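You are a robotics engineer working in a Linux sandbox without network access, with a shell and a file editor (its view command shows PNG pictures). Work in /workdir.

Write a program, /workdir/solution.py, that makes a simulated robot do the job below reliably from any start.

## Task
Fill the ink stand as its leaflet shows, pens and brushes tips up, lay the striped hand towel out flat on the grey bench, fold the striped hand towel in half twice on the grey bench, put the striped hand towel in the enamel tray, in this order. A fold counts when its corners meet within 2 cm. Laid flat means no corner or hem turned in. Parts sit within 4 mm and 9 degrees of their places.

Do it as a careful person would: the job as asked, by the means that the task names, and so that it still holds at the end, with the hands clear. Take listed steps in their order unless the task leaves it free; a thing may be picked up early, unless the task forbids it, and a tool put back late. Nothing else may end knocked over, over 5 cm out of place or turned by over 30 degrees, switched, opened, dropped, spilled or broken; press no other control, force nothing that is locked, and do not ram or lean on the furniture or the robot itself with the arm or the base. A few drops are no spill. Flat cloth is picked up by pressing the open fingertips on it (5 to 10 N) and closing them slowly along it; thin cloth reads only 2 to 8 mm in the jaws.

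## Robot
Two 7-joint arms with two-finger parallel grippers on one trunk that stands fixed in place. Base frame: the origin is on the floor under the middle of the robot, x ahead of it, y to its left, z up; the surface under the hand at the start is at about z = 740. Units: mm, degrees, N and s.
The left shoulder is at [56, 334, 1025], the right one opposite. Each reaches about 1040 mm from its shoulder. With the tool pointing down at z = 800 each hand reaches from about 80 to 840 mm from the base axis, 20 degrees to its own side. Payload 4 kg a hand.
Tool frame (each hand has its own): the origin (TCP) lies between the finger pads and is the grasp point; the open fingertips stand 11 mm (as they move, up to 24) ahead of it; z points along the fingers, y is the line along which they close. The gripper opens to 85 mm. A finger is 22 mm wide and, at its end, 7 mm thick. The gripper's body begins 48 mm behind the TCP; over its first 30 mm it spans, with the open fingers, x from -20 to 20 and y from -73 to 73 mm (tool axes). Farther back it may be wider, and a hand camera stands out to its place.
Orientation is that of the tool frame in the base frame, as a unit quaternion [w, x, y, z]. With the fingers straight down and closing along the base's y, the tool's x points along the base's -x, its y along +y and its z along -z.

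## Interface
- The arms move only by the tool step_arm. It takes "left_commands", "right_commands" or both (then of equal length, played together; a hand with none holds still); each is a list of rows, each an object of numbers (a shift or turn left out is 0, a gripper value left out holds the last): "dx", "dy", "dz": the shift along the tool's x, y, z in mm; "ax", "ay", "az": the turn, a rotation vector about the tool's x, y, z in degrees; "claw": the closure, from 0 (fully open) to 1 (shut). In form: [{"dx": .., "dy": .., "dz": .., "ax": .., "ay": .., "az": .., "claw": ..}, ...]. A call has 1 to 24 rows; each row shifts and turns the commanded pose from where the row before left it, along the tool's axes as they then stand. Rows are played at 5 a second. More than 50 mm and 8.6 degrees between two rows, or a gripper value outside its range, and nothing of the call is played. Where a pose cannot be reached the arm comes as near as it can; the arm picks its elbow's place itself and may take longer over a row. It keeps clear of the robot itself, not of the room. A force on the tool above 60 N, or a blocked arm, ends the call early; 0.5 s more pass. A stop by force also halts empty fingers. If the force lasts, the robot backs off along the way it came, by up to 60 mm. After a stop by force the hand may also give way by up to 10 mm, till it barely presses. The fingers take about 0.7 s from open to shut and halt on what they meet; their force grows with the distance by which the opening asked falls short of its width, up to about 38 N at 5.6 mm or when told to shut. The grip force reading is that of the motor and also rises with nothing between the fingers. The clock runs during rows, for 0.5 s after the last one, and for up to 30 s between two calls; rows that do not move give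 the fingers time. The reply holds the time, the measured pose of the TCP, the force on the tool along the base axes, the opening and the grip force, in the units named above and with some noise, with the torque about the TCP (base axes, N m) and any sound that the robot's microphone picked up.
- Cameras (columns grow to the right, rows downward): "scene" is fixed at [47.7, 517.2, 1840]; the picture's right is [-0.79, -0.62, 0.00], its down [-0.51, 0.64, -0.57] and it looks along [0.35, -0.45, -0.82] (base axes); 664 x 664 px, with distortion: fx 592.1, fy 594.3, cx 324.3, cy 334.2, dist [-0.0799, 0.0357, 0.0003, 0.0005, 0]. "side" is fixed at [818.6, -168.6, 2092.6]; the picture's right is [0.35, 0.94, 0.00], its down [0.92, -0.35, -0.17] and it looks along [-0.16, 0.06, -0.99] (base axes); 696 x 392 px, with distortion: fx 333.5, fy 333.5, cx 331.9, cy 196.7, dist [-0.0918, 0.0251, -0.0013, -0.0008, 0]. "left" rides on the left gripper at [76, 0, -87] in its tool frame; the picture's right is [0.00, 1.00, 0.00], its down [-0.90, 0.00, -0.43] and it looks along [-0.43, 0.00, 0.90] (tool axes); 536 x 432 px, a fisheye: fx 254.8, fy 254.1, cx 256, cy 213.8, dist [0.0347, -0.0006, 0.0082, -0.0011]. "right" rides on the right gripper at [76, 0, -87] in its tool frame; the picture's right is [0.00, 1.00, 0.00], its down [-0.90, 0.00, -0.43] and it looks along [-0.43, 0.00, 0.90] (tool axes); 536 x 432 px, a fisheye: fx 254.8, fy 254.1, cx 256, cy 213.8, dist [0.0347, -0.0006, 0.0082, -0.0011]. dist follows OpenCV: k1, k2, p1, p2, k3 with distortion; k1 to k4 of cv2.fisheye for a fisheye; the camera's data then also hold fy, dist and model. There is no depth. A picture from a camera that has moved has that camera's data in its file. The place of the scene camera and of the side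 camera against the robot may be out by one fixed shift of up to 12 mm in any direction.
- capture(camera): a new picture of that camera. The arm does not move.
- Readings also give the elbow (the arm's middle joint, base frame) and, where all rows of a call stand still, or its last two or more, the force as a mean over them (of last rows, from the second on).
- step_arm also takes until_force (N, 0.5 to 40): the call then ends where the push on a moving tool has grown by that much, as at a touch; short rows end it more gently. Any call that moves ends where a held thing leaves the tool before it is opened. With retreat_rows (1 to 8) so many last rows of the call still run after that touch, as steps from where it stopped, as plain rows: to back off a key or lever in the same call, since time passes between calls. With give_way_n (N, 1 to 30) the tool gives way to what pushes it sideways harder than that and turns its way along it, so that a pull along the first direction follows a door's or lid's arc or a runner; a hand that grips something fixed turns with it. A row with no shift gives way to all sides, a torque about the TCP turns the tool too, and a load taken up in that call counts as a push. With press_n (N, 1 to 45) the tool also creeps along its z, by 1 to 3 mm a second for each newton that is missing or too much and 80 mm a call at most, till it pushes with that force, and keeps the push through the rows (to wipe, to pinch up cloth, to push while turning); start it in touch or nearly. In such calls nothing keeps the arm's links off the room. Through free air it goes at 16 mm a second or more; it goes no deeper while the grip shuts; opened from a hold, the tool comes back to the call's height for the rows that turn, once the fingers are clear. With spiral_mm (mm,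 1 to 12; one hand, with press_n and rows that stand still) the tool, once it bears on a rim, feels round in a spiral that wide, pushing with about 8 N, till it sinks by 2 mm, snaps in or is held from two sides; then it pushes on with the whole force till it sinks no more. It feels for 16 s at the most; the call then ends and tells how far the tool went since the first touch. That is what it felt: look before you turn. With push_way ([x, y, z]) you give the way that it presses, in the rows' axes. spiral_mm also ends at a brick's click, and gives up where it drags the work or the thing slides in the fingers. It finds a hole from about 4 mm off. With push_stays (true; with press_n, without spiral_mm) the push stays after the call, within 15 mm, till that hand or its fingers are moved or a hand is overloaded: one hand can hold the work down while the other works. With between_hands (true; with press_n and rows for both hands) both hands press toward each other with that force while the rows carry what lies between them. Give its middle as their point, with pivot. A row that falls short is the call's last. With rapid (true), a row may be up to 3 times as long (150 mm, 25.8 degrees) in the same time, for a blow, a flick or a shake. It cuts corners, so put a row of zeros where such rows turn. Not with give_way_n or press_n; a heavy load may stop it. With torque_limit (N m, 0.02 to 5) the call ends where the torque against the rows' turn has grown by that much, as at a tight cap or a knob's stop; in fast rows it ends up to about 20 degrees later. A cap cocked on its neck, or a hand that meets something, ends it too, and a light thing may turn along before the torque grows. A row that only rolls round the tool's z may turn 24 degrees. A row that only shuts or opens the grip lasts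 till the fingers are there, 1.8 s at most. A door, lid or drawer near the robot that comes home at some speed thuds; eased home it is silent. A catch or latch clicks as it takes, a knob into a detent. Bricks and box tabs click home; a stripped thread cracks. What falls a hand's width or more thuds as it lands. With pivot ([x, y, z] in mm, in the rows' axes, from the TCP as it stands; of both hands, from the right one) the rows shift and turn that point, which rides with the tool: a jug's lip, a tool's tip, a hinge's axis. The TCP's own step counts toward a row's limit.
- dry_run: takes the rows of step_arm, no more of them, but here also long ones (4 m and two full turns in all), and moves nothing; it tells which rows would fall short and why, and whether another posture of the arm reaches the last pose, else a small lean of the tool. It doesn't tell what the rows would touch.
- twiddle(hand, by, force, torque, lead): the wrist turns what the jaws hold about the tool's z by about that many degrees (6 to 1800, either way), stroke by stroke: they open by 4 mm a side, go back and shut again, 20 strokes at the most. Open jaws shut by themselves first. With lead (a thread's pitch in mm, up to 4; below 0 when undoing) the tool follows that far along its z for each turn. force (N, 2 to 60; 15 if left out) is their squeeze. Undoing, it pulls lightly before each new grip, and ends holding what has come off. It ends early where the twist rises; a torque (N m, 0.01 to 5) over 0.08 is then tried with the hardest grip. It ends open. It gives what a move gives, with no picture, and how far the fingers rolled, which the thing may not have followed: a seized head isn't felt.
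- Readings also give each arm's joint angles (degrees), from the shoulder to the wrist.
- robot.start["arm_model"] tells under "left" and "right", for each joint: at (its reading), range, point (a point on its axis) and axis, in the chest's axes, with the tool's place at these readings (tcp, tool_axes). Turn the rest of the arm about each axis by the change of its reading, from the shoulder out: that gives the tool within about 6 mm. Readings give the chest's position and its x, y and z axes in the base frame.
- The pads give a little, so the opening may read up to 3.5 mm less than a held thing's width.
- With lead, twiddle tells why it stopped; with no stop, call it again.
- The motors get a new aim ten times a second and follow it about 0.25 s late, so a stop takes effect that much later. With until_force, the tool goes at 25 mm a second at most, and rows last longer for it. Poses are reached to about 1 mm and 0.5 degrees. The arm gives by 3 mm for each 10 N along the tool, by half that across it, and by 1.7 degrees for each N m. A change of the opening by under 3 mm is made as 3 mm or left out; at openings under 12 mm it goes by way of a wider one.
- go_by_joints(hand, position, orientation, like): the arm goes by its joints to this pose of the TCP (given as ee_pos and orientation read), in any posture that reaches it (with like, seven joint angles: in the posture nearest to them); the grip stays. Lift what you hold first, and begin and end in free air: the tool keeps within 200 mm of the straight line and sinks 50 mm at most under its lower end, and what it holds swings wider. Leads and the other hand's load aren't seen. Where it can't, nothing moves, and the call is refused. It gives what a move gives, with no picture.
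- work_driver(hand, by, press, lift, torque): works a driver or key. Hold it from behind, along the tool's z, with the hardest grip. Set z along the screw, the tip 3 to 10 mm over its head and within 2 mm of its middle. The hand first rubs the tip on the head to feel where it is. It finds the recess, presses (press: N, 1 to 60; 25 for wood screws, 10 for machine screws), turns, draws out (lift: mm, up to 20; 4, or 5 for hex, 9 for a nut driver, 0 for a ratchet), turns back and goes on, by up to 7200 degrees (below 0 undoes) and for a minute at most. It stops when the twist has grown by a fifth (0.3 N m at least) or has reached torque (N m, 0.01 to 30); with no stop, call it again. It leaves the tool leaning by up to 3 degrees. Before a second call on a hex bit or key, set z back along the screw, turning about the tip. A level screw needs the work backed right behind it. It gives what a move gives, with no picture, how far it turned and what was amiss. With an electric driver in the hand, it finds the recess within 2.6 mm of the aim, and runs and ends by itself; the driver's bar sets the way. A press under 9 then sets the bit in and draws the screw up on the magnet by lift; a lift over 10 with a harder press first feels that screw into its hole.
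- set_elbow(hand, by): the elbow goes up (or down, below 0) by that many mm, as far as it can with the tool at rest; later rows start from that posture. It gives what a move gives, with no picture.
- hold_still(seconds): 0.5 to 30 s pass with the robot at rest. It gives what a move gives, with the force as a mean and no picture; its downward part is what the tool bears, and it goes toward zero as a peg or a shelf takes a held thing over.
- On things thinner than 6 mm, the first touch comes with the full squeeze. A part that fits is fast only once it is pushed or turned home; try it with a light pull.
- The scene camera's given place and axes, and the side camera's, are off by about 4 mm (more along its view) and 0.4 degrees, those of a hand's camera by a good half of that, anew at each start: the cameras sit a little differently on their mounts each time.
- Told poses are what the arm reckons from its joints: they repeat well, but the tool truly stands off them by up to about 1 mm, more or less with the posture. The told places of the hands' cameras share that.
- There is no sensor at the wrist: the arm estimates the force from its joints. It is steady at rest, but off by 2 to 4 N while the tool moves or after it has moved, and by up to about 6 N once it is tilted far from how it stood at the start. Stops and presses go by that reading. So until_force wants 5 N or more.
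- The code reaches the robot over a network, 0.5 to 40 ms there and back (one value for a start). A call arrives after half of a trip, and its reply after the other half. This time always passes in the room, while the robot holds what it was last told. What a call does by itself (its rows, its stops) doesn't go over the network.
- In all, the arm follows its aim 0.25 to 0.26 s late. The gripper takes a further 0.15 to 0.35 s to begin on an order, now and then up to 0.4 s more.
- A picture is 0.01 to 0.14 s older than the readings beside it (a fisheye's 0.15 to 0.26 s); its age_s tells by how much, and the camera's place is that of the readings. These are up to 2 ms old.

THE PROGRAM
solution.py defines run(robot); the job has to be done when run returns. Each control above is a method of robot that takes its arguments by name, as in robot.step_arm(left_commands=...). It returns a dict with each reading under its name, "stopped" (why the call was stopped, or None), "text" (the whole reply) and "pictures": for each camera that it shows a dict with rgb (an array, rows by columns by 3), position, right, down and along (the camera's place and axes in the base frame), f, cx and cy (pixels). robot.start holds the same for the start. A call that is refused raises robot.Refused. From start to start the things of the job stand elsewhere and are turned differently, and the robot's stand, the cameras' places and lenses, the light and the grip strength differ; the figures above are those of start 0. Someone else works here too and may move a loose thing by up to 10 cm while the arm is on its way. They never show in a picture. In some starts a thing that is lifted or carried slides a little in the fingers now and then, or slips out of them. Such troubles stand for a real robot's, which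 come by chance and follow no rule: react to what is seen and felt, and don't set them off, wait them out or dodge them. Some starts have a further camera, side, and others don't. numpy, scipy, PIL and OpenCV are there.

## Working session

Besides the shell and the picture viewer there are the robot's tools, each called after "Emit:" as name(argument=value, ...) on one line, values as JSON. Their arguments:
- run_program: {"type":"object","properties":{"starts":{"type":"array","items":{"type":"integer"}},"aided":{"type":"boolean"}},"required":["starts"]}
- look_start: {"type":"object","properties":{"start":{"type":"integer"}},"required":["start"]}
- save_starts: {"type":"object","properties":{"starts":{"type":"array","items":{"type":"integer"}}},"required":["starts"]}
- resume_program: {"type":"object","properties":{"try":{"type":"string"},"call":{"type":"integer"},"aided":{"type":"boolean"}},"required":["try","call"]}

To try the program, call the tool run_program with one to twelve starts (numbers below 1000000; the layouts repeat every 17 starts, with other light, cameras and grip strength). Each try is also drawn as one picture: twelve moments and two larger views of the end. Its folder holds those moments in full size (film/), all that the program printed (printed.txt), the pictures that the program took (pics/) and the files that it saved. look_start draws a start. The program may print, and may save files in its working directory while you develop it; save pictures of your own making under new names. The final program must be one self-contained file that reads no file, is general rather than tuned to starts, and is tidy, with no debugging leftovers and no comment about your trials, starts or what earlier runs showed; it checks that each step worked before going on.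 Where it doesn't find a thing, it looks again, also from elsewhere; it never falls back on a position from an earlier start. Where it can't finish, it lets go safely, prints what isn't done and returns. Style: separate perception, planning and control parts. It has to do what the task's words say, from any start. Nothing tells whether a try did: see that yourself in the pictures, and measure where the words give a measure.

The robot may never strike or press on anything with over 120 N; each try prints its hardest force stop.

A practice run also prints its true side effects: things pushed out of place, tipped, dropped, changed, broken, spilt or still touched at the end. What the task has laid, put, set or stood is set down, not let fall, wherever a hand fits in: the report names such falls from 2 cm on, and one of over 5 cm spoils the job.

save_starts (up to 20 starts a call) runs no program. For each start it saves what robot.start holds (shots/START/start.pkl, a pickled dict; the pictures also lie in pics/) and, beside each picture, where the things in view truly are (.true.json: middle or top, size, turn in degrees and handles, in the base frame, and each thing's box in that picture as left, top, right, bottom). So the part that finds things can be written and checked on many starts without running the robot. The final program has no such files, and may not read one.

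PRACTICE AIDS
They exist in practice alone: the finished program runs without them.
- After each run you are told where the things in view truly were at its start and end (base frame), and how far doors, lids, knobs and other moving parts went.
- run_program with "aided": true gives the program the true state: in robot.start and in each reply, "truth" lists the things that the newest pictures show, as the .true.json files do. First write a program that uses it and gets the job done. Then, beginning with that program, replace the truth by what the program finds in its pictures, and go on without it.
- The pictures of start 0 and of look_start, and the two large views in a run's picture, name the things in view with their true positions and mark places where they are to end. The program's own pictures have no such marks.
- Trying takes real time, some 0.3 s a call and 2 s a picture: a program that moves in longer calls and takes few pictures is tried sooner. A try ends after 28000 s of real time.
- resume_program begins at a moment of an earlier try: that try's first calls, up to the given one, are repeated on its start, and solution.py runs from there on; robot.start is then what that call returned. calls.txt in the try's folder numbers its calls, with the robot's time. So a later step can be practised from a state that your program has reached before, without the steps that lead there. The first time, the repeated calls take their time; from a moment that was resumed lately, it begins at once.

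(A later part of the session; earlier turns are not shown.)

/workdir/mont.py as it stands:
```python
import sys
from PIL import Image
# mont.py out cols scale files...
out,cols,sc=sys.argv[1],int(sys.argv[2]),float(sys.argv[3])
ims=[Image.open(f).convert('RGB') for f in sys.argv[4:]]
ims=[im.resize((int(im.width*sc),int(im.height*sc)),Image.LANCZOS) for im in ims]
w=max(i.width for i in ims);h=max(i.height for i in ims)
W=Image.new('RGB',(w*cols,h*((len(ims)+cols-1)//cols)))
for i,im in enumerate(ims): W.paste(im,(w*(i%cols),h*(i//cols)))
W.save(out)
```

Emit:
run_program(starts=[0,1,2,3,4,7,8,10,12,13,14,16], aided=true)

```text
start 0: the program ran to its end; ended at 51 s after 38 calls; force stops 0; side effects: none; picture: runs/013_start0/film.png
truly, at the start (base frame, mm): ink stand middle [611.0, -91.0, 753.0], turned -88.0 degrees; black ink bottle middle [573.0, 121.0, 767.0], turned 173.0 degrees; red ink bottle middle [510.0, 210.0, 776.0], turned 140.0 degrees; blue ink bottle middle [513.0, 38.0, 767.0], turned 111.0 degrees; rinsing pot middle [354.0, 93.0, 766.0], turned 96.0 degrees; green dip pen middle [400.0, 264.0, 764.0], turned 0.0 degrees; orange dip pen middle [314.0, 264.0, 764.0], turned 0.0 degrees; purple ink brush middle [443.0, 264.0, 764.0], turned 0.0 degrees; yellow ink brush middle [357.0, 264.0, 764.0], turned 0.0 degrees; striped hand towel middle [462.0, -129.0, 759.0], its own corners [[419.0, -226.0, 741.0], [402.0, -89.0, 741.0], [450.0, -117.0, 813.0], [540.0, -206.0, 741.0]], 27% lying open; grey bench top [636.0, -66.0, 740.0], turned -90.0 degrees; towel tray top [411.0, -347.0, 744.0], turned -81.0 degrees; pen board middle [446.0, 264.0, 749.0], turned -90.0 degrees; enamel tray middle [411.0, -347.0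, 752.0], turned -81.0 degrees
truly, at the end (base frame, mm): ink stand middle [611.0, -91.0, 753.0], turned -88.0 degrees; black ink bottle middle [573.0, 121.0, 767.0], turned 173.0 degrees; red ink bottle middle [510.0, 210.0, 776.0], turned 140.0 degrees; blue ink bottle middle [562.0, 52.0, 767.0], turned 111.0 degrees; rinsing pot middle [354.0, 93.0, 766.0], turned 96.0 degrees; green dip pen middle [400.0, 264.0, 764.0], turned 0.0 degrees; orange dip pen middle [314.0, 264.0, 764.0], turned 0.0 degrees; purple ink brush middle [443.0, 264.0, 764.0], turned 0.0 degrees; yellow ink brush middle [357.0, 264.0, 764.0], turned 0.0 degrees; striped hand towel middle [462.0, -129.0, 759.0], its own corners [[419.0, -226.0, 741.0], [402.0, -89.0, 741.0], [450.0, -117.0, 813.0], [540.0, -206.0, 741.0]], 27% lying open; grey bench top [636.0, -66.0, 740.0], turned -90.0 degrees; towel tray top [411.0, -347.0, 744.0], turned -81.0 degrees; pen board middle [446.0, 264.0, 749.0], turned -90.0 degrees; enamel tray middle [411.0, -347.0, 752.0], turned -81.0 degrees; ink stand leaflet middle [856.0, -69.0, 873.0], turned -80.0 degrees

start 1: the program ran to its end; ended at 47 s after 38 calls; force stops 0; side effects: none; picture: runs/013_start1/film.png
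truly, at the start (base frame, mm): ink stand middle [559.0, -173.0, 753.0], turned -97.0 degrees; black ink bottle middle [459.0, 220.0, 776.0], turned 89.0 degrees; red ink bottle middle [541.0, -1.0, 767.0], turned -51.0 degrees; blue ink bottle middle [310.0, -133.0, 767.0], turned -135.0 degrees; rinsing pot middle [458.0, 20.0, 766.0], turned -59.0 degrees; green dip pen middle [356.0, 172.0, 764.0], turned -1.0 degrees; orange dip pen middle [270.0, 174.0, 764.0], turned -1.0 degrees; purple ink brush middle [399.0, 171.0, 764.0], turned -1.0 degrees; yellow ink brush middle [313.0, 173.0, 764.0], turned -1.0 degrees; striped hand towel middle [446.0, -133.0, 765.0], its own corners [[399.0, -217.0, 743.0], [418.0, -66.0, 741.0], [408.0, -119.0, 786.0], [515.0, -206.0, 773.0]], 28% lying open; grey bench top [586.0, -166.0, 740.0], turned -90.0 degrees; towel tray top [360.0, -486.0, 744.0], turned -107.0 degrees; pen board middle [402.0, 171.0, 749.0], turned -91.0 degrees; ink stand leaflet middle [797.0, -168.0, 873.0], turned -105.0 degrees; enamel tray middle [360.0, -486.0, 752.0], turned -107.0 degrees
truly, at the end (base frame, mm): ink stand middle [559.0, -173.0, 753.0], turned -97.0 degrees; black ink bottle middle [471.0, 171.0, 776.0], turned 88.0 degrees; red ink bottle middle [541.0, -1.0, 767.0], turned -51.0 degrees; blue ink bottle middle [310.0, -133.0, 767.0], turned -135.0 degrees; rinsing pot middle [458.0, 20.0, 766.0], turned -59.0 degrees; green dip pen middle [356.0, 172.0, 764.0], turned -1.0 degrees; orange dip pen middle [270.0, 174.0, 764.0], turned -1.0 degrees; purple ink brush middle [399.0, 171.0, 764.0], turned -1.0 degrees; yellow ink brush middle [313.0, 173.0, 764.0], turned -1.0 degrees; striped hand towel middle [446.0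, -133.0, 765.0], its own corners [[399.0, -217.0, 743.0], [418.0, -66.0, 741.0], [408.0, -119.0, 786.0], [515.0, -206.0, 773.0]], 28% lying open; grey bench top [586.0, -166.0, 740.0], turned -90.0 degrees; towel tray top [360.0, -486.0, 744.0], turned -107.0 degrees; pen board middle [402.0, 171.0, 749.0], turned -91.0 degrees; enamel tray middle [360.0, -486.0, 752.0], turned -107.0 degrees

start 2: the program ran to its end; ended at 52 s after 38 calls; force stops 0; side effects: none; picture: runs/013_start2/film.png
truly, at the start (base frame, mm): ink stand middle [582.0, -105.0, 753.0], turned -89.0 degrees; black ink bottle middle [495.0, -174.0, 767.0], turned 141.0 degrees; red ink bottle middle [601.0, 122.0, 767.0], turned 116.0 degrees; blue ink bottle middle [451.0, -1.0, 767.0], turned -92.0 degrees; rinsing pot middle [290.0, -40.0, 766.0], turned -84.0 degrees; green dip pen middle [350.0, 214.0, 764.0], turned 0.0 degrees; orange dip pen middle [264.0, 214.0, 764.0], turned 0.0 degrees; purple ink brush middle [393.0, 214.0, 764.0], turned 0.0 degrees; yellow ink brush middle [307.0, 214.0, 764.0], turned 0.0 degrees; striped hand towel middle [450.0, -105.0, 763.0], its own corners [[406.0, -195.0, 741.0], [373.0, -61.0, 741.0], [432.0, -48.0, 790.0], [509.0, -147.0, 741.0]], 24% lying open; grey bench top [586.0, -116.0, 740.0], turned -90.0 degrees; towel tray top [396.0, -401.0, 744.0], turned -91.0 degrees; pen board middle [396.0, 214.0, 749.0], turned -90.0 degrees; ink stand leaflet middle [782.0, -113.0, 873.0], turned -101.0 degrees; enamel tray middle [396.0, -401.0, 752.0], turned -91.0 degrees
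truly, at the end (base frame, mm): ink stand middle [582.0, -105.0, 753.0], turned -89.0 degrees; black ink bottle middle [495.0, -174.0, 767.0], turned 141.0 degrees; red ink bottle middle [601.0, 122.0, 767.0], turned 116.0 degrees; blue ink bottle middle [451.0, -1.0, 767.0], turned -92.0 degrees; rinsing pot middle [290.0, -40.0, 766.0], turned -84.0 degrees; green dip pen middle [350.0, 214.0, 764.0], turned 0.0 degrees; orange dip pen middle [264.0, 214.0, 764.0], turned 0.0 degrees; purple ink brush middle [393.0, 214.0, 764.0], turned 0.0 degrees; yellow ink brush middle [307.0, 214.0, 764.0], turned 0.0 degrees; striped hand towel middle [450.0, -105.0, 763.0], its own corners [[406.0, -195.0, 741.0], [373.0, -61.0, 741.0], [432.0, -48.0, 790.0], [509.0, -147.0, 741.0]], 24% lying open; grey bench top [586.0, -116.0, 740.0], turned -90.0 degrees; towel tray top [396.0, -401.0, 744.0], turned -91.0 degrees; pen board middle [396.0, 214.0, 749.0], turned -90.0 degrees; ink stand leaflet middle [782.0, -113.0, 873.0], turned -101.0 degrees; enamel tray middle [396.0, -401.0, 752.0], turned -91.0 degrees

start 3: the program ran to its end; ended at 51 s after 38 calls; force stops 0; side effects: none; picture: runs/013_start3/film.png
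truly, at the start (base frame, mm): ink stand middle [569.0, -115.0, 753.0], turned -81.0 degrees; black ink bottle middle [601.0, 91.0, 767.0], turned -55.0 degrees; red ink bottle middle [404.0, -17.0, 767.0], turned -155.0 degrees; blue ink bottle middle [585.0, 316.0, 767.0], turned -38.0 degrees; rinsing pot middle [276.0, -66.0, 766.0], turned -177.0 degrees; green dip pen middle [350.0, 214.0, 764.0], turned 0.0 degrees; orange dip pen middle [264.0, 214.0, 764.0], turned 0.0 degrees; purple ink brush middle [393.0, 214.0, 764.0], turned 0.0 degrees; yellow ink brush middle [307.0, 214.0, 764.0], turned 0.0 degrees; striped hand towel middle [433.0, -120.0, 761.0], its own corners [[373.0, -206.0, 743.0], [366.0, -68.0, 741.0], [447.0, -57.0, 805.0], [507.0, -226.0, 741.0]], 30% lying open; grey bench top [586.0, -116.0, 740.0], turned -90.0 degrees; towel tray top [356.0, -422.0, 744.0], turned -91.0 degrees; pen board middle [396.0, 214.0, 749.0], turned -90.0 degrees; ink stand leaflet middle [787.0, -122.0, 873.0], turned -91.0 degrees; enamel tray middle [356.0, -422.0, 752.0], turned -91.0 degrees
truly, at the end (base frame, mm): ink stand middle [569.0, -115.0, 753.0], turned -81.0 degrees; black ink bottle middle [601.0, 91.0, 767.0], turned -55.0 degrees; red ink bottle middle [404.0, -17.0, 767.0], turned -155.0 degrees; blue ink bottle middle [585.0, 316.0, 767.0], turned -38.0 degrees; rinsing pot middle [276.0, -66.0, 766.0], turned -177.0 degrees; green dip pen middle [350.0, 214.0, 764.0], turned 0.0 degrees; orange dip pen middle [264.0, 214.0, 764.0], turned 0.0 degrees; purple ink brush middle [393.0, 214.0, 764.0], turned 0.0 degrees; yellow ink brush middle [307.0, 214.0, 764.0], turned 0.0 degrees; striped hand towel middle [433.0, -120.0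, 761.0], its own corners [[373.0, -206.0, 743.0], [366.0, -68.0, 741.0], [447.0, -57.0, 805.0], [507.0, -226.0, 741.0]], 30% lying open; grey bench top [586.0, -116.0, 740.0], turned -90.0 degrees; towel tray top [356.0, -422.0, 744.0], turned -91.0 degrees; pen board middle [396.0, 214.0, 749.0], turned -90.0 degrees; enamel tray middle [356.0, -422.0, 752.0], turned -91.0 degrees; scenery board middle [746.0, 224.0, 566.0], turned -90.0 degrees

start 4: the program ran to its end; ended at 51 s after 38 calls; force stops 0; side effects: none; picture: runs/013_start4/film.png
truly, at the start (base frame, mm): ink stand middle [629.0, -116.0, 753.0], turned -87.0 degrees; black ink bottle middle [526.0, 336.0, 771.0], turned -30.0 degrees; red ink bottle middle [519.0, -4.0, 767.0], turned 71.0 degrees; blue ink bottle middle [328.0, 55.0, 767.0], turned -20.0 degrees; rinsing pot middle [515.0, 418.0, 766.0], turned 74.0 degrees; green dip pen middle [400.0, 214.0, 764.0], turned 0.0 degrees; orange dip pen middle [314.0, 214.0, 764.0], turned 0.0 degrees; purple ink brush middle [443.0, 214.0, 764.0], turned 0.0 degrees; yellow ink brush middle [357.0, 214.0, 764.0], turned 0.0 degrees; striped hand towel middle [403.0, -103.0, 761.0], its own corners [[358.0, -192.0, 741.0], [338.0, -51.0, 741.0], [359.0, -81.0, 790.0], [483.0, -204.0, 741.0]], 28% lying open; grey bench top [636.0, -116.0, 740.0], turned -90.0 degrees; towel tray top [410.0, -418.0, 744.0], turned -106.0 degrees; pen board middle [446.0, 214.0, 749.0], turned -90.0 degrees; enamel tray middle [410.0, -418.0, 752.0], turned -106.0 degrees
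truly, at the end (base frame, mm): ink stand middle [629.0, -116.0, 753.0], turned -87.0 degrees; black ink bottle middle [526.0, 336.0, 771.0], turned -30.0 degrees; red ink bottle middle [519.0, -4.0, 767.0], turned 71.0 degrees; blue ink bottle middle [328.0, 55.0, 767.0], turned -20.0 degrees; rinsing pot middle [515.0, 418.0, 766.0], turned 74.0 degrees; green dip pen middle [400.0, 214.0, 764.0], turned 0.0 degrees; orange dip pen middle [314.0, 214.0, 764.0], turned 0.0 degrees; purple ink brush middle [443.0, 214.0, 764.0], turned 0.0 degrees; yellow ink brush middle [357.0, 214.0, 764.0], turned 0.0 degrees; striped hand towel middle [403.0, -103.0, 761.0], its own corners [[358.0, -192.0, 741.0], [338.0, -51.0, 741.0], [359.0, -81.0, 790.0], [483.0, -204.0, 741.0]], 28% lying open; grey bench top [636.0, -116.0, 740.0], turned -90.0 degrees; towel tray top [410.0, -418.0, 744.0], turned -106.0 degrees; pen board middle [446.0, 214.0, 749.0], turned -90.0 degrees; enamel tray middle [410.0, -418.0, 752.0], turned -106.0 degrees

start 7: the program ran to its end; ended at 52 s after 38 calls; force stops 0; side effects: none; picture: runs/013_start7/film.png
truly, at the start (base frame, mm): ink stand middle [574.0, -222.0, 753.0], turned -86.0 degrees; black ink bottle middle [687.0, 35.0, 767.0], turned 56.0 degrees; red ink bottle middle [446.0, 246.0, 767.0], turned 120.0 degrees; blue ink bottle middle [557.0, -28.0, 767.0], turned 144.0 degrees; rinsing pot middle [432.0, -104.0, 766.0], turned 32.0 degrees; green dip pen middle [350.0, 114.0, 764.0], turned 0.0 degrees; orange dip pen middle [264.0, 114.0, 764.0], turned 0.0 degrees; purple ink brush middle [393.0, 114.0, 764.0], turned 0.0 degrees; yellow ink brush middle [307.0, 114.0, 764.0],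 turned 0.0 degrees; striped hand towel middle [393.0, -174.0, 763.0], its own corners [[365.0, -265.0, 741.0], [336.0, -100.0, 742.0], [425.0, -104.0, 796.0], [490.0, -241.0, 741.0]], 24% lying open; grey bench top [586.0, -216.0, 740.0], turned -90.0 degrees; towel tray top [376.0, -530.0, 744.0], turned -92.0 degrees; pen board middle [396.0, 114.0, 749.0], turned -90.0 degrees; enamel tray middle [376.0, -530.0, 752.0], turned -92.0 degrees; ink stand leaflet middle [818.0, -223.0, 873.0], turned -87.0 degrees
truly, at the end (base frame, mm): ink stand middle [574.0, -222.0, 753.0], turned -86.0 degrees; black ink bottle middle [687.0, 35.0, 767.0], turned 56.0 degrees; red ink bottle middle [446.0, 246.0, 767.0], turned 120.0 degrees; blue ink bottle middle [557.0, -28.0, 767.0], turned 144.0 degrees; rinsing pot middle [432.0, -104.0, 766.0], turned 32.0 degrees; green dip pen middle [350.0, 114.0, 764.0], turned 0.0 degrees; orange dip pen middle [264.0, 114.0, 764.0], turned 0.0 degrees; purple ink brush middle [393.0, 114.0, 764.0], turned 0.0 degrees; yellow ink brush middle [307.0, 114.0, 764.0], turned 0.0 degrees; striped hand towel middle [393.0, -174.0, 763.0], its own corners [[365.0, -265.0, 741.0], [336.0, -100.0, 742.0], [425.0, -104.0, 796.0], [490.0, -241.0, 741.0]], 24% lying open; grey bench top [586.0, -216.0, 740.0], turned -90.0 degrees; towel tray top [376.0, -530.0, 744.0], turned -92.0 degrees; pen board middle [396.0, 114.0, 749.0], turned -90.0 degrees; enamel tray middle [376.0, -530.0, 752.0], turned -92.0 degrees

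start 8: the program ran to its end; ended at 50 s after 38 calls; force stops 0; side effects: none; picture: runs/013_start8/film.png
truly, at the start (base frame, mm): ink stand middle [689.0, -97.0, 753.0], turned -109.0 degrees; black ink bottle middle [626.0, 167.0, 776.0], turned 43.0 degrees; red ink bottle middle [747.0, 168.0, 767.0], turned 107.0 degrees; blue ink bottle middle [570.0, 15.0, 767.0], turned -106.0 degrees; rinsing pot middle [509.0, 58.0, 766.0], turned -49.0 degrees; green dip pen middle [450.0, 214.0, 764.0], turned 0.0 degrees; orange dip pen middle [364.0, 214.0, 764.0], turned 0.0 degrees; purple ink brush middle [493.0, 214.0, 764.0], turned 0.0 degrees; yellow ink brush middle [407.0, 214.0, 764.0], turned 0.0 degrees; striped hand towel middle [506.0, -53.0, 758.0], its own corners [[443.0, -141.0, 742.0], [441.0, 3.0, 741.0], [492.0, -75.0, 795.0], [589.0, -147.0, 741.0]], 29% lying open; grey bench top [686.0, -116.0, 740.0], turned -90.0 degrees; towel tray top [465.0, -421.0, 744.0], turned -87.0 degrees; pen board middle [496.0, 214.0, 749.0], turned -90.0 degrees; enamel tray middle [465.0, -421.0, 752.0], turned -87.0 degrees
truly, at the end (base frame, mm): ink stand middle [689.0, -97.0, 753.0], turned -109.0 degrees; black ink bottle middle [626.0, 167.0, 776.0], turned 43.0 degrees; red ink bottle middle [747.0, 168.0, 767.0], turned 107.0 degrees; blue ink bottle middle [570.0, 15.0, 767.0], turned -106.0 degrees; rinsing pot middle [509.0, 58.0, 766.0], turned -49.0 degrees; green dip pen middle [450.0, 214.0, 764.0], turned 0.0 degrees; orange dip pen middle [364.0, 214.0, 764.0], turned 0.0 degrees; purple ink brush middle [493.0, 214.0, 764.0], turned 0.0 degrees; yellow ink brush middle [407.0, 214.0, 764.0], turned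 0.0 degrees; striped hand towel middle [506.0, -53.0, 758.0], its own corners [[443.0, -141.0, 742.0], [441.0, 3.0, 741.0], [492.0, -75.0, 795.0], [589.0, -147.0, 741.0]], 29% lying open; grey bench top [686.0, -116.0, 740.0], turned -90.0 degrees; towel tray top [465.0, -421.0, 744.0], turned -87.0 degrees; pen board middle [496.0, 214.0, 749.0], turned -90.0 degrees; ink stand leaflet middle [891.0, -103.0, 873.0], turned -93.0 degrees; enamel tray middle [465.0, -421.0, 752.0], turned -87.0 degrees

start 10: the program ran to its end; ended at 53 s after 38 calls; force stops 0; side effects: none; picture: runs/013_start10/film.png
truly, at the start (base frame, mm): ink stand middle [568.0, -124.0, 753.0], turned -103.0 degrees; black ink bottle middle [429.0, 71.0, 756.0], turned -97.0 degrees; red ink bottle middle [565.0, 74.0, 767.0], turned -21.0 degrees; blue ink bottle middle [645.0, 76.0, 767.0], turned 1.0 degrees; rinsing pot middle [322.0, -20.0, 766.0], turned -167.0 degrees; green dip pen middle [350.0, 214.0, 764.0], turned 0.0 degrees; orange dip pen middle [264.0, 214.0, 764.0], turned 0.0 degrees; purple ink brush middle [393.0, 214.0, 764.0], turned 0.0 degrees; yellow ink brush middle [307.0, 214.0, 764.0], turned 0.0 degrees; striped hand towel middle [375.0, -88.0, 760.0], its own corners [[295.0, -170.0, 741.0], [292.0, -56.0, 742.0], [444.0, 32.0, 741.0], [443.0, -171.0, 741.0]], 34% lying open; grey bench top [586.0, -116.0, 740.0], turned -90.0 degrees; towel tray top [401.0, -427.0, 744.0], turned -98.0 degrees; pen board middle [396.0, 214.0, 749.0], turned -90.0 degrees; ink stand leaflet middle [790.0, -86.0, 873.0], turned -91.0 degrees; enamel tray middle [401.0, -427.0, 752.0], turned -98.0 degrees
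truly, at the end (base frame, mm): ink stand middle [568.0, -124.0, 753.0], turned -103.0 degrees; black ink bottle middle [429.0, 71.0, 756.0], turned -97.0 degrees; red ink bottle middle [565.0, 74.0, 767.0], turned -21.0 degrees; blue ink bottle middle [645.0, 76.0, 767.0], turned 1.0 degrees; rinsing pot middle [322.0, -20.0, 766.0], turned -167.0 degrees; green dip pen middle [350.0, 214.0, 764.0], turned 0.0 degrees; orange dip pen middle [264.0, 214.0, 764.0], turned 0.0 degrees; purple ink brush middle [393.0, 214.0, 764.0], turned 0.0 degrees; yellow ink brush middle [307.0, 214.0, 764.0], turned 0.0 degrees; striped hand towel middle [375.0, -88.0, 760.0], its own corners [[295.0, -170.0, 741.0], [292.0, -56.0, 742.0], [444.0, 32.0, 741.0], [443.0, -171.0, 741.0]], 34% lying open; grey bench top [586.0, -116.0, 740.0], turned -90.0 degrees; towel tray top [401.0, -427.0, 744.0], turned -98.0 degrees; ink stand leaflet middle [790.0, -86.0, 873.0], turned -91.0 degrees; pen board middle [396.0, 214.0, 749.0], turned -90.0 degrees; enamel tray middle [401.0, -427.0, 752.0], turned -98.0 degrees

start 12: the program ran to its end; ended at 52 s after 38 calls; force stops 0; side effects: none; picture: runs/013_start12/film.png
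truly, at the start (base frame, mm): ink stand middle [623.0, -165.0, 753.0], turned -69.0 degrees; black ink bottle middle [591.0, 140.0, 776.0], turned 116.0 degrees; red ink bottle middle [540.0, 236.0, 776.0], turned -74.0 degrees; blue ink bottle middle [592.0, -7.0, 767.0], turned -11.0 degrees; rinsing pot middle [654.0, 29.0, 766.0], turned 82.0 degrees; green dip pen middle [400.0, 164.0, 764.0], turned 0.0 degrees; orange dip pen middle [314.0, 164.0, 764.0], turned 0.0 degrees; purple ink brush middle [443.0, 164.0, 764.0], turned 0.0 degrees; yellow ink brush middle [357.0, 164.0, 764.0], turned 0.0 degrees; striped hand towel middle [462.0, -104.0, 760.0], its own corners [[391.0, -171.0, 741.0], [400.0, -34.0, 741.0], [478.0, -16.0, 762.0], [503.0, -235.0, 742.0]], 33% lying open; grey bench top [636.0, -166.0, 740.0], turned -90.0 degrees; towel tray top [419.0, -461.0, 744.0], turned -103.0 degrees; pen board middle [446.0, 164.0, 749.0], turned -90.0 degrees; enamel tray middle [419.0, -461.0, 752.0], turned -103.0 degrees; ink stand leaflet middle [844.0, -142.0, 873.0], turned -94.0 degrees
truly, at the end (base frame, mm): ink stand middle [623.0, -165.0, 753.0], turned -69.0 degrees; black ink bottle middle [591.0, 140.0, 776.0], turned 116.0 degrees; red ink bottle middle [540.0, 236.0, 776.0], turned -74.0 degrees; blue ink bottle middle [592.0, -7.0, 767.0], turned -11.0 degrees; rinsing pot middle [654.0, 29.0, 766.0], turned 82.0 degrees; green dip pen middle [400.0, 164.0, 764.0], turned 0.0 degrees; orange dip pen middle [314.0, 164.0, 764.0], turned 0.0 degrees; purple ink brush middle [443.0, 164.0, 764.0], turned 0.0 degrees; yellow ink brush middle [357.0, 164.0, 764.0], turned 0.0 degrees; striped hand towel middle [462.0, -104.0, 760.0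], its own corners [[391.0, -171.0, 741.0], [400.0, -34.0, 741.0], [478.0, -16.0, 762.0], [503.0, -235.0, 742.0]], 33% lying open; grey bench top [636.0, -166.0, 740.0], turned -90.0 degrees; towel tray top [419.0, -461.0, 744.0], turned -103.0 degrees; ink stand leaflet middle [844.0, -142.0, 873.0], turned -94.0 degrees; pen board middle [446.0, 164.0, 749.0], turned -90.0 degrees; enamel tray middle [419.0, -461.0, 752.0], turned -103.0 degrees; scenery board middle [796.0, 174.0, 566.0], turned -90.0 degrees

start 13: the program ran to its end; ended at 44 s after 33 calls; force stops 0; side effects: none; picture: runs/013_start13/film.png
truly, at the start (base frame, mm): ink stand middle [580.0, -144.0, 753.0], turned -93.0 degrees; red ink bottle middle [375.0, 297.0, 767.0], turned 40.0 degrees; blue ink bottle middle [456.0, -1.0, 767.0], turned -131.0 degrees; rinsing pot middle [632.0, 158.0, 766.0], turned 169.0 degrees; green dip pen middle [350.0, 164.0, 764.0], turned 0.0 degrees; orange dip pen middle [264.0, 164.0, 764.0], turned 0.0 degrees; purple ink brush middle [393.0, 164.0, 764.0], turned 0.0 degrees; yellow ink brush middle [307.0, 164.0, 764.0], turned 0.0 degrees; striped hand towel middle [461.0, -130.0, 768.0], its own corners [[425.0, -220.0, 741.0], [385.0, -85.0, 741.0], [462.0, -99.0, 831.0], [542.0, -191.0, 767.0]], 27% lying open; grey bench top [586.0, -166.0, 740.0], turned -90.0 degrees; towel tray top [382.0, -476.0, 744.0], turned -62.0 degrees; pen board middle [396.0, 164.0, 749.0], turned -90.0 degrees
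truly, at the end (base frame, mm): ink stand middle [580.0, -144.0, 753.0], turned -93.0 degrees; red ink bottle middle [375.0, 297.0, 767.0], turned 40.0 degrees; blue ink bottle middle [456.0, -1.0, 767.0], turned -131.0 degrees; rinsing pot middle [632.0, 158.0, 766.0], turned 169.0 degrees; green dip pen middle [350.0, 164.0, 764.0], turned 0.0 degrees; orange dip pen middle [264.0, 164.0, 764.0], turned 0.0 degrees; purple ink brush middle [393.0, 164.0, 764.0], turned 0.0 degrees; yellow ink brush middle [307.0, 164.0, 764.0], turned 0.0 degrees; striped hand towel middle [461.0, -130.0, 768.0], its own corners [[425.0, -220.0, 741.0], [385.0, -85.0, 741.0], [462.0, -99.0, 831.0], [542.0, -191.0, 767.0]], 27% lying open; grey bench top [586.0, -166.0, 740.0], turned -90.0 degrees; towel tray top [382.0, -476.0, 744.0], turned -62.0 degrees; pen board middle [396.0, 164.0, 749.0], turned -90.0 degrees; scenery board middle [746.0, 174.0, 566.0], turned -90.0 degrees; enamel tray middle [382.0, -476.0, 752.0], turned -62.0 degrees; ink stand leaflet middle [811.0, -136.0, 873.0], turned -76.0 degrees; disc board middle [746.0, 164.0, 435.0], turned -90.0 degrees

start 14: the program ran to its end; ended at 51 s after 38 calls; force stops 0; side effects: none; picture: runs/013_start14/film.png
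truly, at the start (base frame, mm): ink stand middle [558.0, -126.0, 753.0], turned -83.0 degrees; black ink bottle middle [425.0, 54.0, 767.0], turned -86.0 degrees; red ink bottle middle [486.0, 359.0, 756.0], turned 1.0 degrees; blue ink bottle middle [596.0, 103.0, 767.0], turned -174.0 degrees; rinsing pot middle [532.0, 232.0, 775.0], turned -121.0 degrees; green dip pen middle [350.0, 214.0, 764.0], turned 0.0 degrees; orange dip pen middle [264.0, 214.0, 764.0], turned 0.0 degrees; purple ink brush middle [393.0, 214.0, 764.0], turned 0.0 degrees; yellow ink brush middle [307.0, 214.0, 764.0], turned 0.0 degrees; striped hand towel middle [357.0, -59.0, 759.0], its own corners [[297.0, -148.0, 741.0], [290.0, -10.0, 741.0], [347.0, -76.0, 792.0], [429.0, -133.0, 741.0]], 27% lying open; grey bench top [586.0, -116.0, 740.0], turned -90.0 degrees; towel tray top [365.0, -411.0, 744.0], turned -93.0 degrees; ink stand leaflet middle [800.0, -123.0, 873.0], turned -85.0 degrees; pen board middle [396.0, 214.0, 749.0], turned -90.0 degrees; enamel tray middle [365.0, -411.0, 752.0], turned -93.0 degrees
truly, at the end (base frame, mm): ink stand middle [558.0, -126.0, 753.0], turned -83.0 degrees; black ink bottle middle [425.0, 54.0, 767.0], turned -86.0 degrees; red ink bottle middle [486.0, 359.0, 756.0], turned 1.0 degrees; blue ink bottle middle [596.0, 103.0, 767.0], turned -174.0 degrees; rinsing pot middle [532.0, 232.0, 775.0], turned -121.0 degrees; green dip pen middle [350.0, 214.0, 764.0], turned 0.0 degrees; orange dip pen middle [264.0, 214.0, 764.0], turned 0.0 degrees; purple ink brush middle [393.0, 214.0, 764.0], turned 0.0 degrees; yellow ink brush middle [307.0, 214.0, 764.0], turned 0.0 degrees; striped hand towel middle [357.0, -59.0, 759.0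], its own corners [[297.0, -148.0, 741.0], [290.0, -10.0, 741.0], [347.0, -76.0, 792.0], [429.0, -133.0, 741.0]], 27% lying open; grey bench top [586.0, -116.0, 740.0], turned -90.0 degrees; towel tray top [365.0, -411.0, 744.0], turned -93.0 degrees; pen board middle [396.0, 214.0, 749.0], turned -90.0 degrees; waves panel middle [641.0, 164.0, 582.0], turned -90.0 degrees; enamel tray middle [365.0, -411.0, 752.0], turned -93.0 degrees; scenery board middle [746.0, 224.0, 566.0], turned -90.0 degrees

start 16: the program ran to its end; ended at 55 s after 38 calls; force stops 0; side effects: none; picture: runs/013_start16/film.png
truly, at the start (base frame, mm): ink stand middle [594.0, -109.0, 753.0], turned -92.0 degrees; black ink bottle middle [471.0, -50.0, 767.0], turned 149.0 degrees; red ink bottle middle [723.0, 132.0, 767.0], turned 99.0 degrees; blue ink bottle middle [621.0, 173.0, 767.0], turned -66.0 degrees; rinsing pot middle [463.0, 31.0, 766.0], turned -92.0 degrees; green dip pen middle [350.0, 214.0, 764.0], turned 0.0 degrees; orange dip pen middle [264.0, 214.0, 764.0], turned 0.0 degrees; purple ink brush middle [393.0, 214.0, 764.0], turned 0.0 degrees; yellow ink brush middle [307.0, 214.0, 764.0], turned 0.0 degrees; striped hand towel middle [456.0, -114.0, 762.0], its own corners [[435.0, -197.0, 742.0], [389.0, -49.0, 741.0], [417.0, -168.0, 794.0], [546.0, -171.0, 766.0]], 21% lying open; grey bench top [586.0, -116.0, 740.0], turned -90.0 degrees; towel tray top [362.0, -401.0, 744.0], turned -92.0 degrees; pen board middle [396.0, 214.0, 749.0], turned -90.0 degrees; ink stand leaflet middle [808.0, -145.0, 873.0], turned -89.0 degrees; enamel tray middle [362.0, -401.0, 752.0], turned -92.0 degrees
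truly, at the end (base frame, mm): ink stand middle [594.0, -109.0, 753.0], turned -92.0 degrees; black ink bottle middle [471.0, -50.0, 767.0], turned 149.0 degrees; red ink bottle middle [723.0, 132.0, 767.0], turned 99.0 degrees; blue ink bottle middle [621.0, 173.0, 767.0], turned -66.0 degrees; rinsing pot middle [463.0, 31.0, 766.0], turned -92.0 degrees; green dip pen middle [350.0, 214.0, 764.0], turned 0.0 degrees; orange dip pen middle [264.0, 214.0, 764.0], turned 0.0 degrees; purple ink brush middle [393.0, 214.0, 764.0], turned 0.0 degrees; yellow ink brush middle [307.0, 214.0, 764.0], turned 0.0 degrees; striped hand towel middle [456.0, -114.0, 762.0], its own corners [[435.0, -197.0, 742.0], [389.0, -49.0, 741.0], [417.0, -168.0, 794.0], [546.0, -171.0, 766.0]], 21% lying open; grey bench top [586.0, -116.0, 740.0], turned -90.0 degrees; towel tray top [362.0, -401.0, 744.0], turned -92.0 degrees; pen board middle [396.0, 214.0, 749.0], turned -90.0 degrees; enamel tray middle [362.0, -401.0, 752.0], turned -92.0 degrees; ink stand leaflet middle [808.0, -145.0, 873.0], turned -89.0 degrees
```

```bash
cd /workdir && grep -h "reach\|stopped\|short" runs/013_*/log.txt | head; grep cap runs/013_start2/log.txt | tr '\n' ';'; python3 mont.py v/a.png 4 0.8 $(ls runs/013_start2/pics/*.png | grep -v /000_ | head -16)
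```

```text
  #2 cap left survey wall 8;  #3 cap right survey wall 9;  #5 cap right survey wall 13;  #7 cap right stand wall 18;  #9 cap right stand wall 22;  #11 cap right stand wall 30;  #13 cap right stand wall 34;  #15 cap right black ink bottle wall 39;  #17 cap right black ink bottle wall 42;  #20 cap right blue ink bottle wall 48;  #22 cap right blue ink bottle wall 51;  #25 cap right rinsing pot wall 56;  #27 cap right rinsing pot wall 59;  #30 cap right pens wall 66;  #32 cap right towel wall 71;  #35 cap left red ink bottle wall 80;  #37 cap left red ink bottle wall 83;
```

View /workdir/v/a.png

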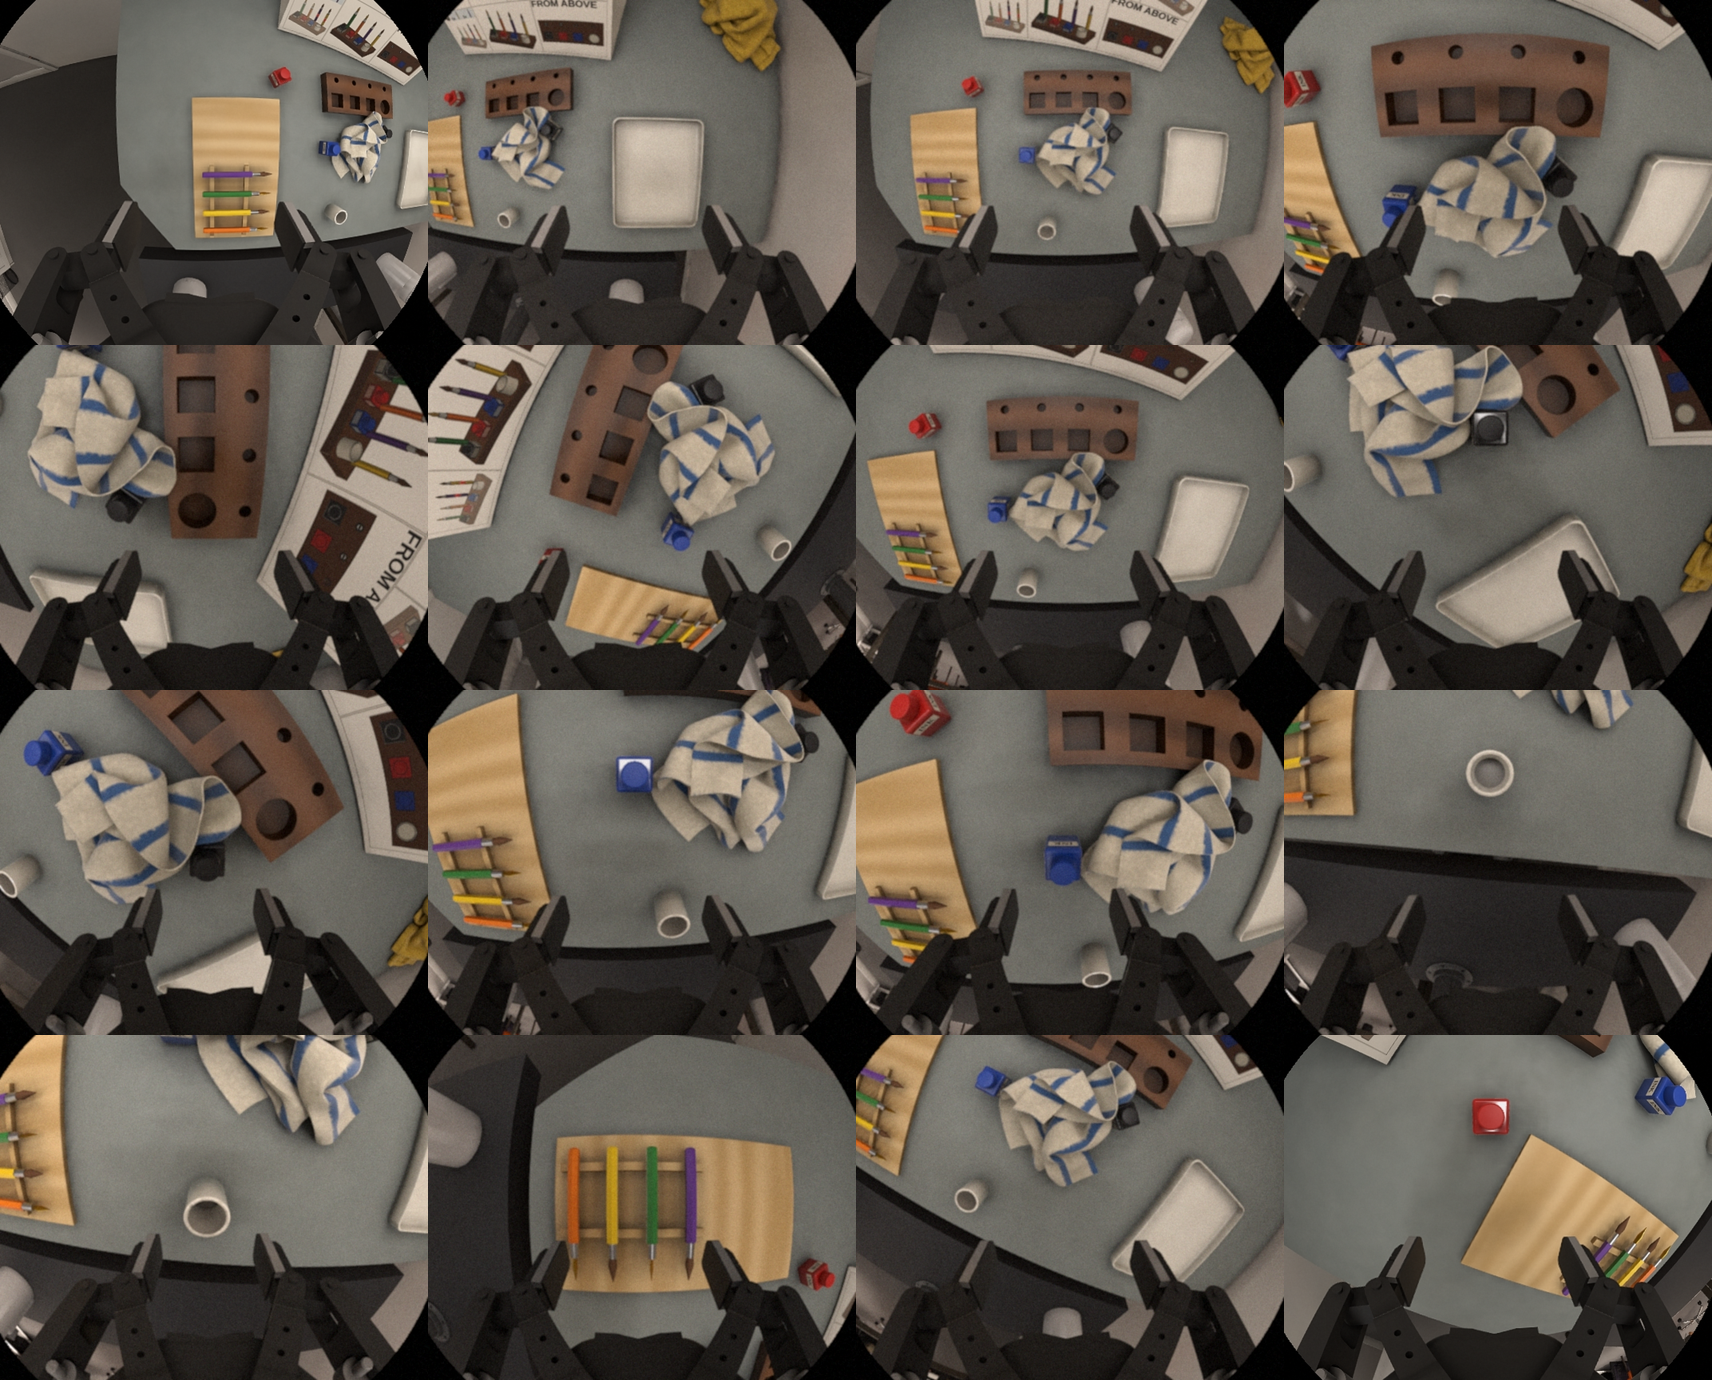

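```bash
cd /workdir && python3 mont.py v/a.png 4 0.8 $(for s in 0 1 3 4 7 8 10 12 13 14 16 2; do ls runs/013_start$s/pics/*_right.png | sed -n 3p; done)
```

```text
(no output)
```

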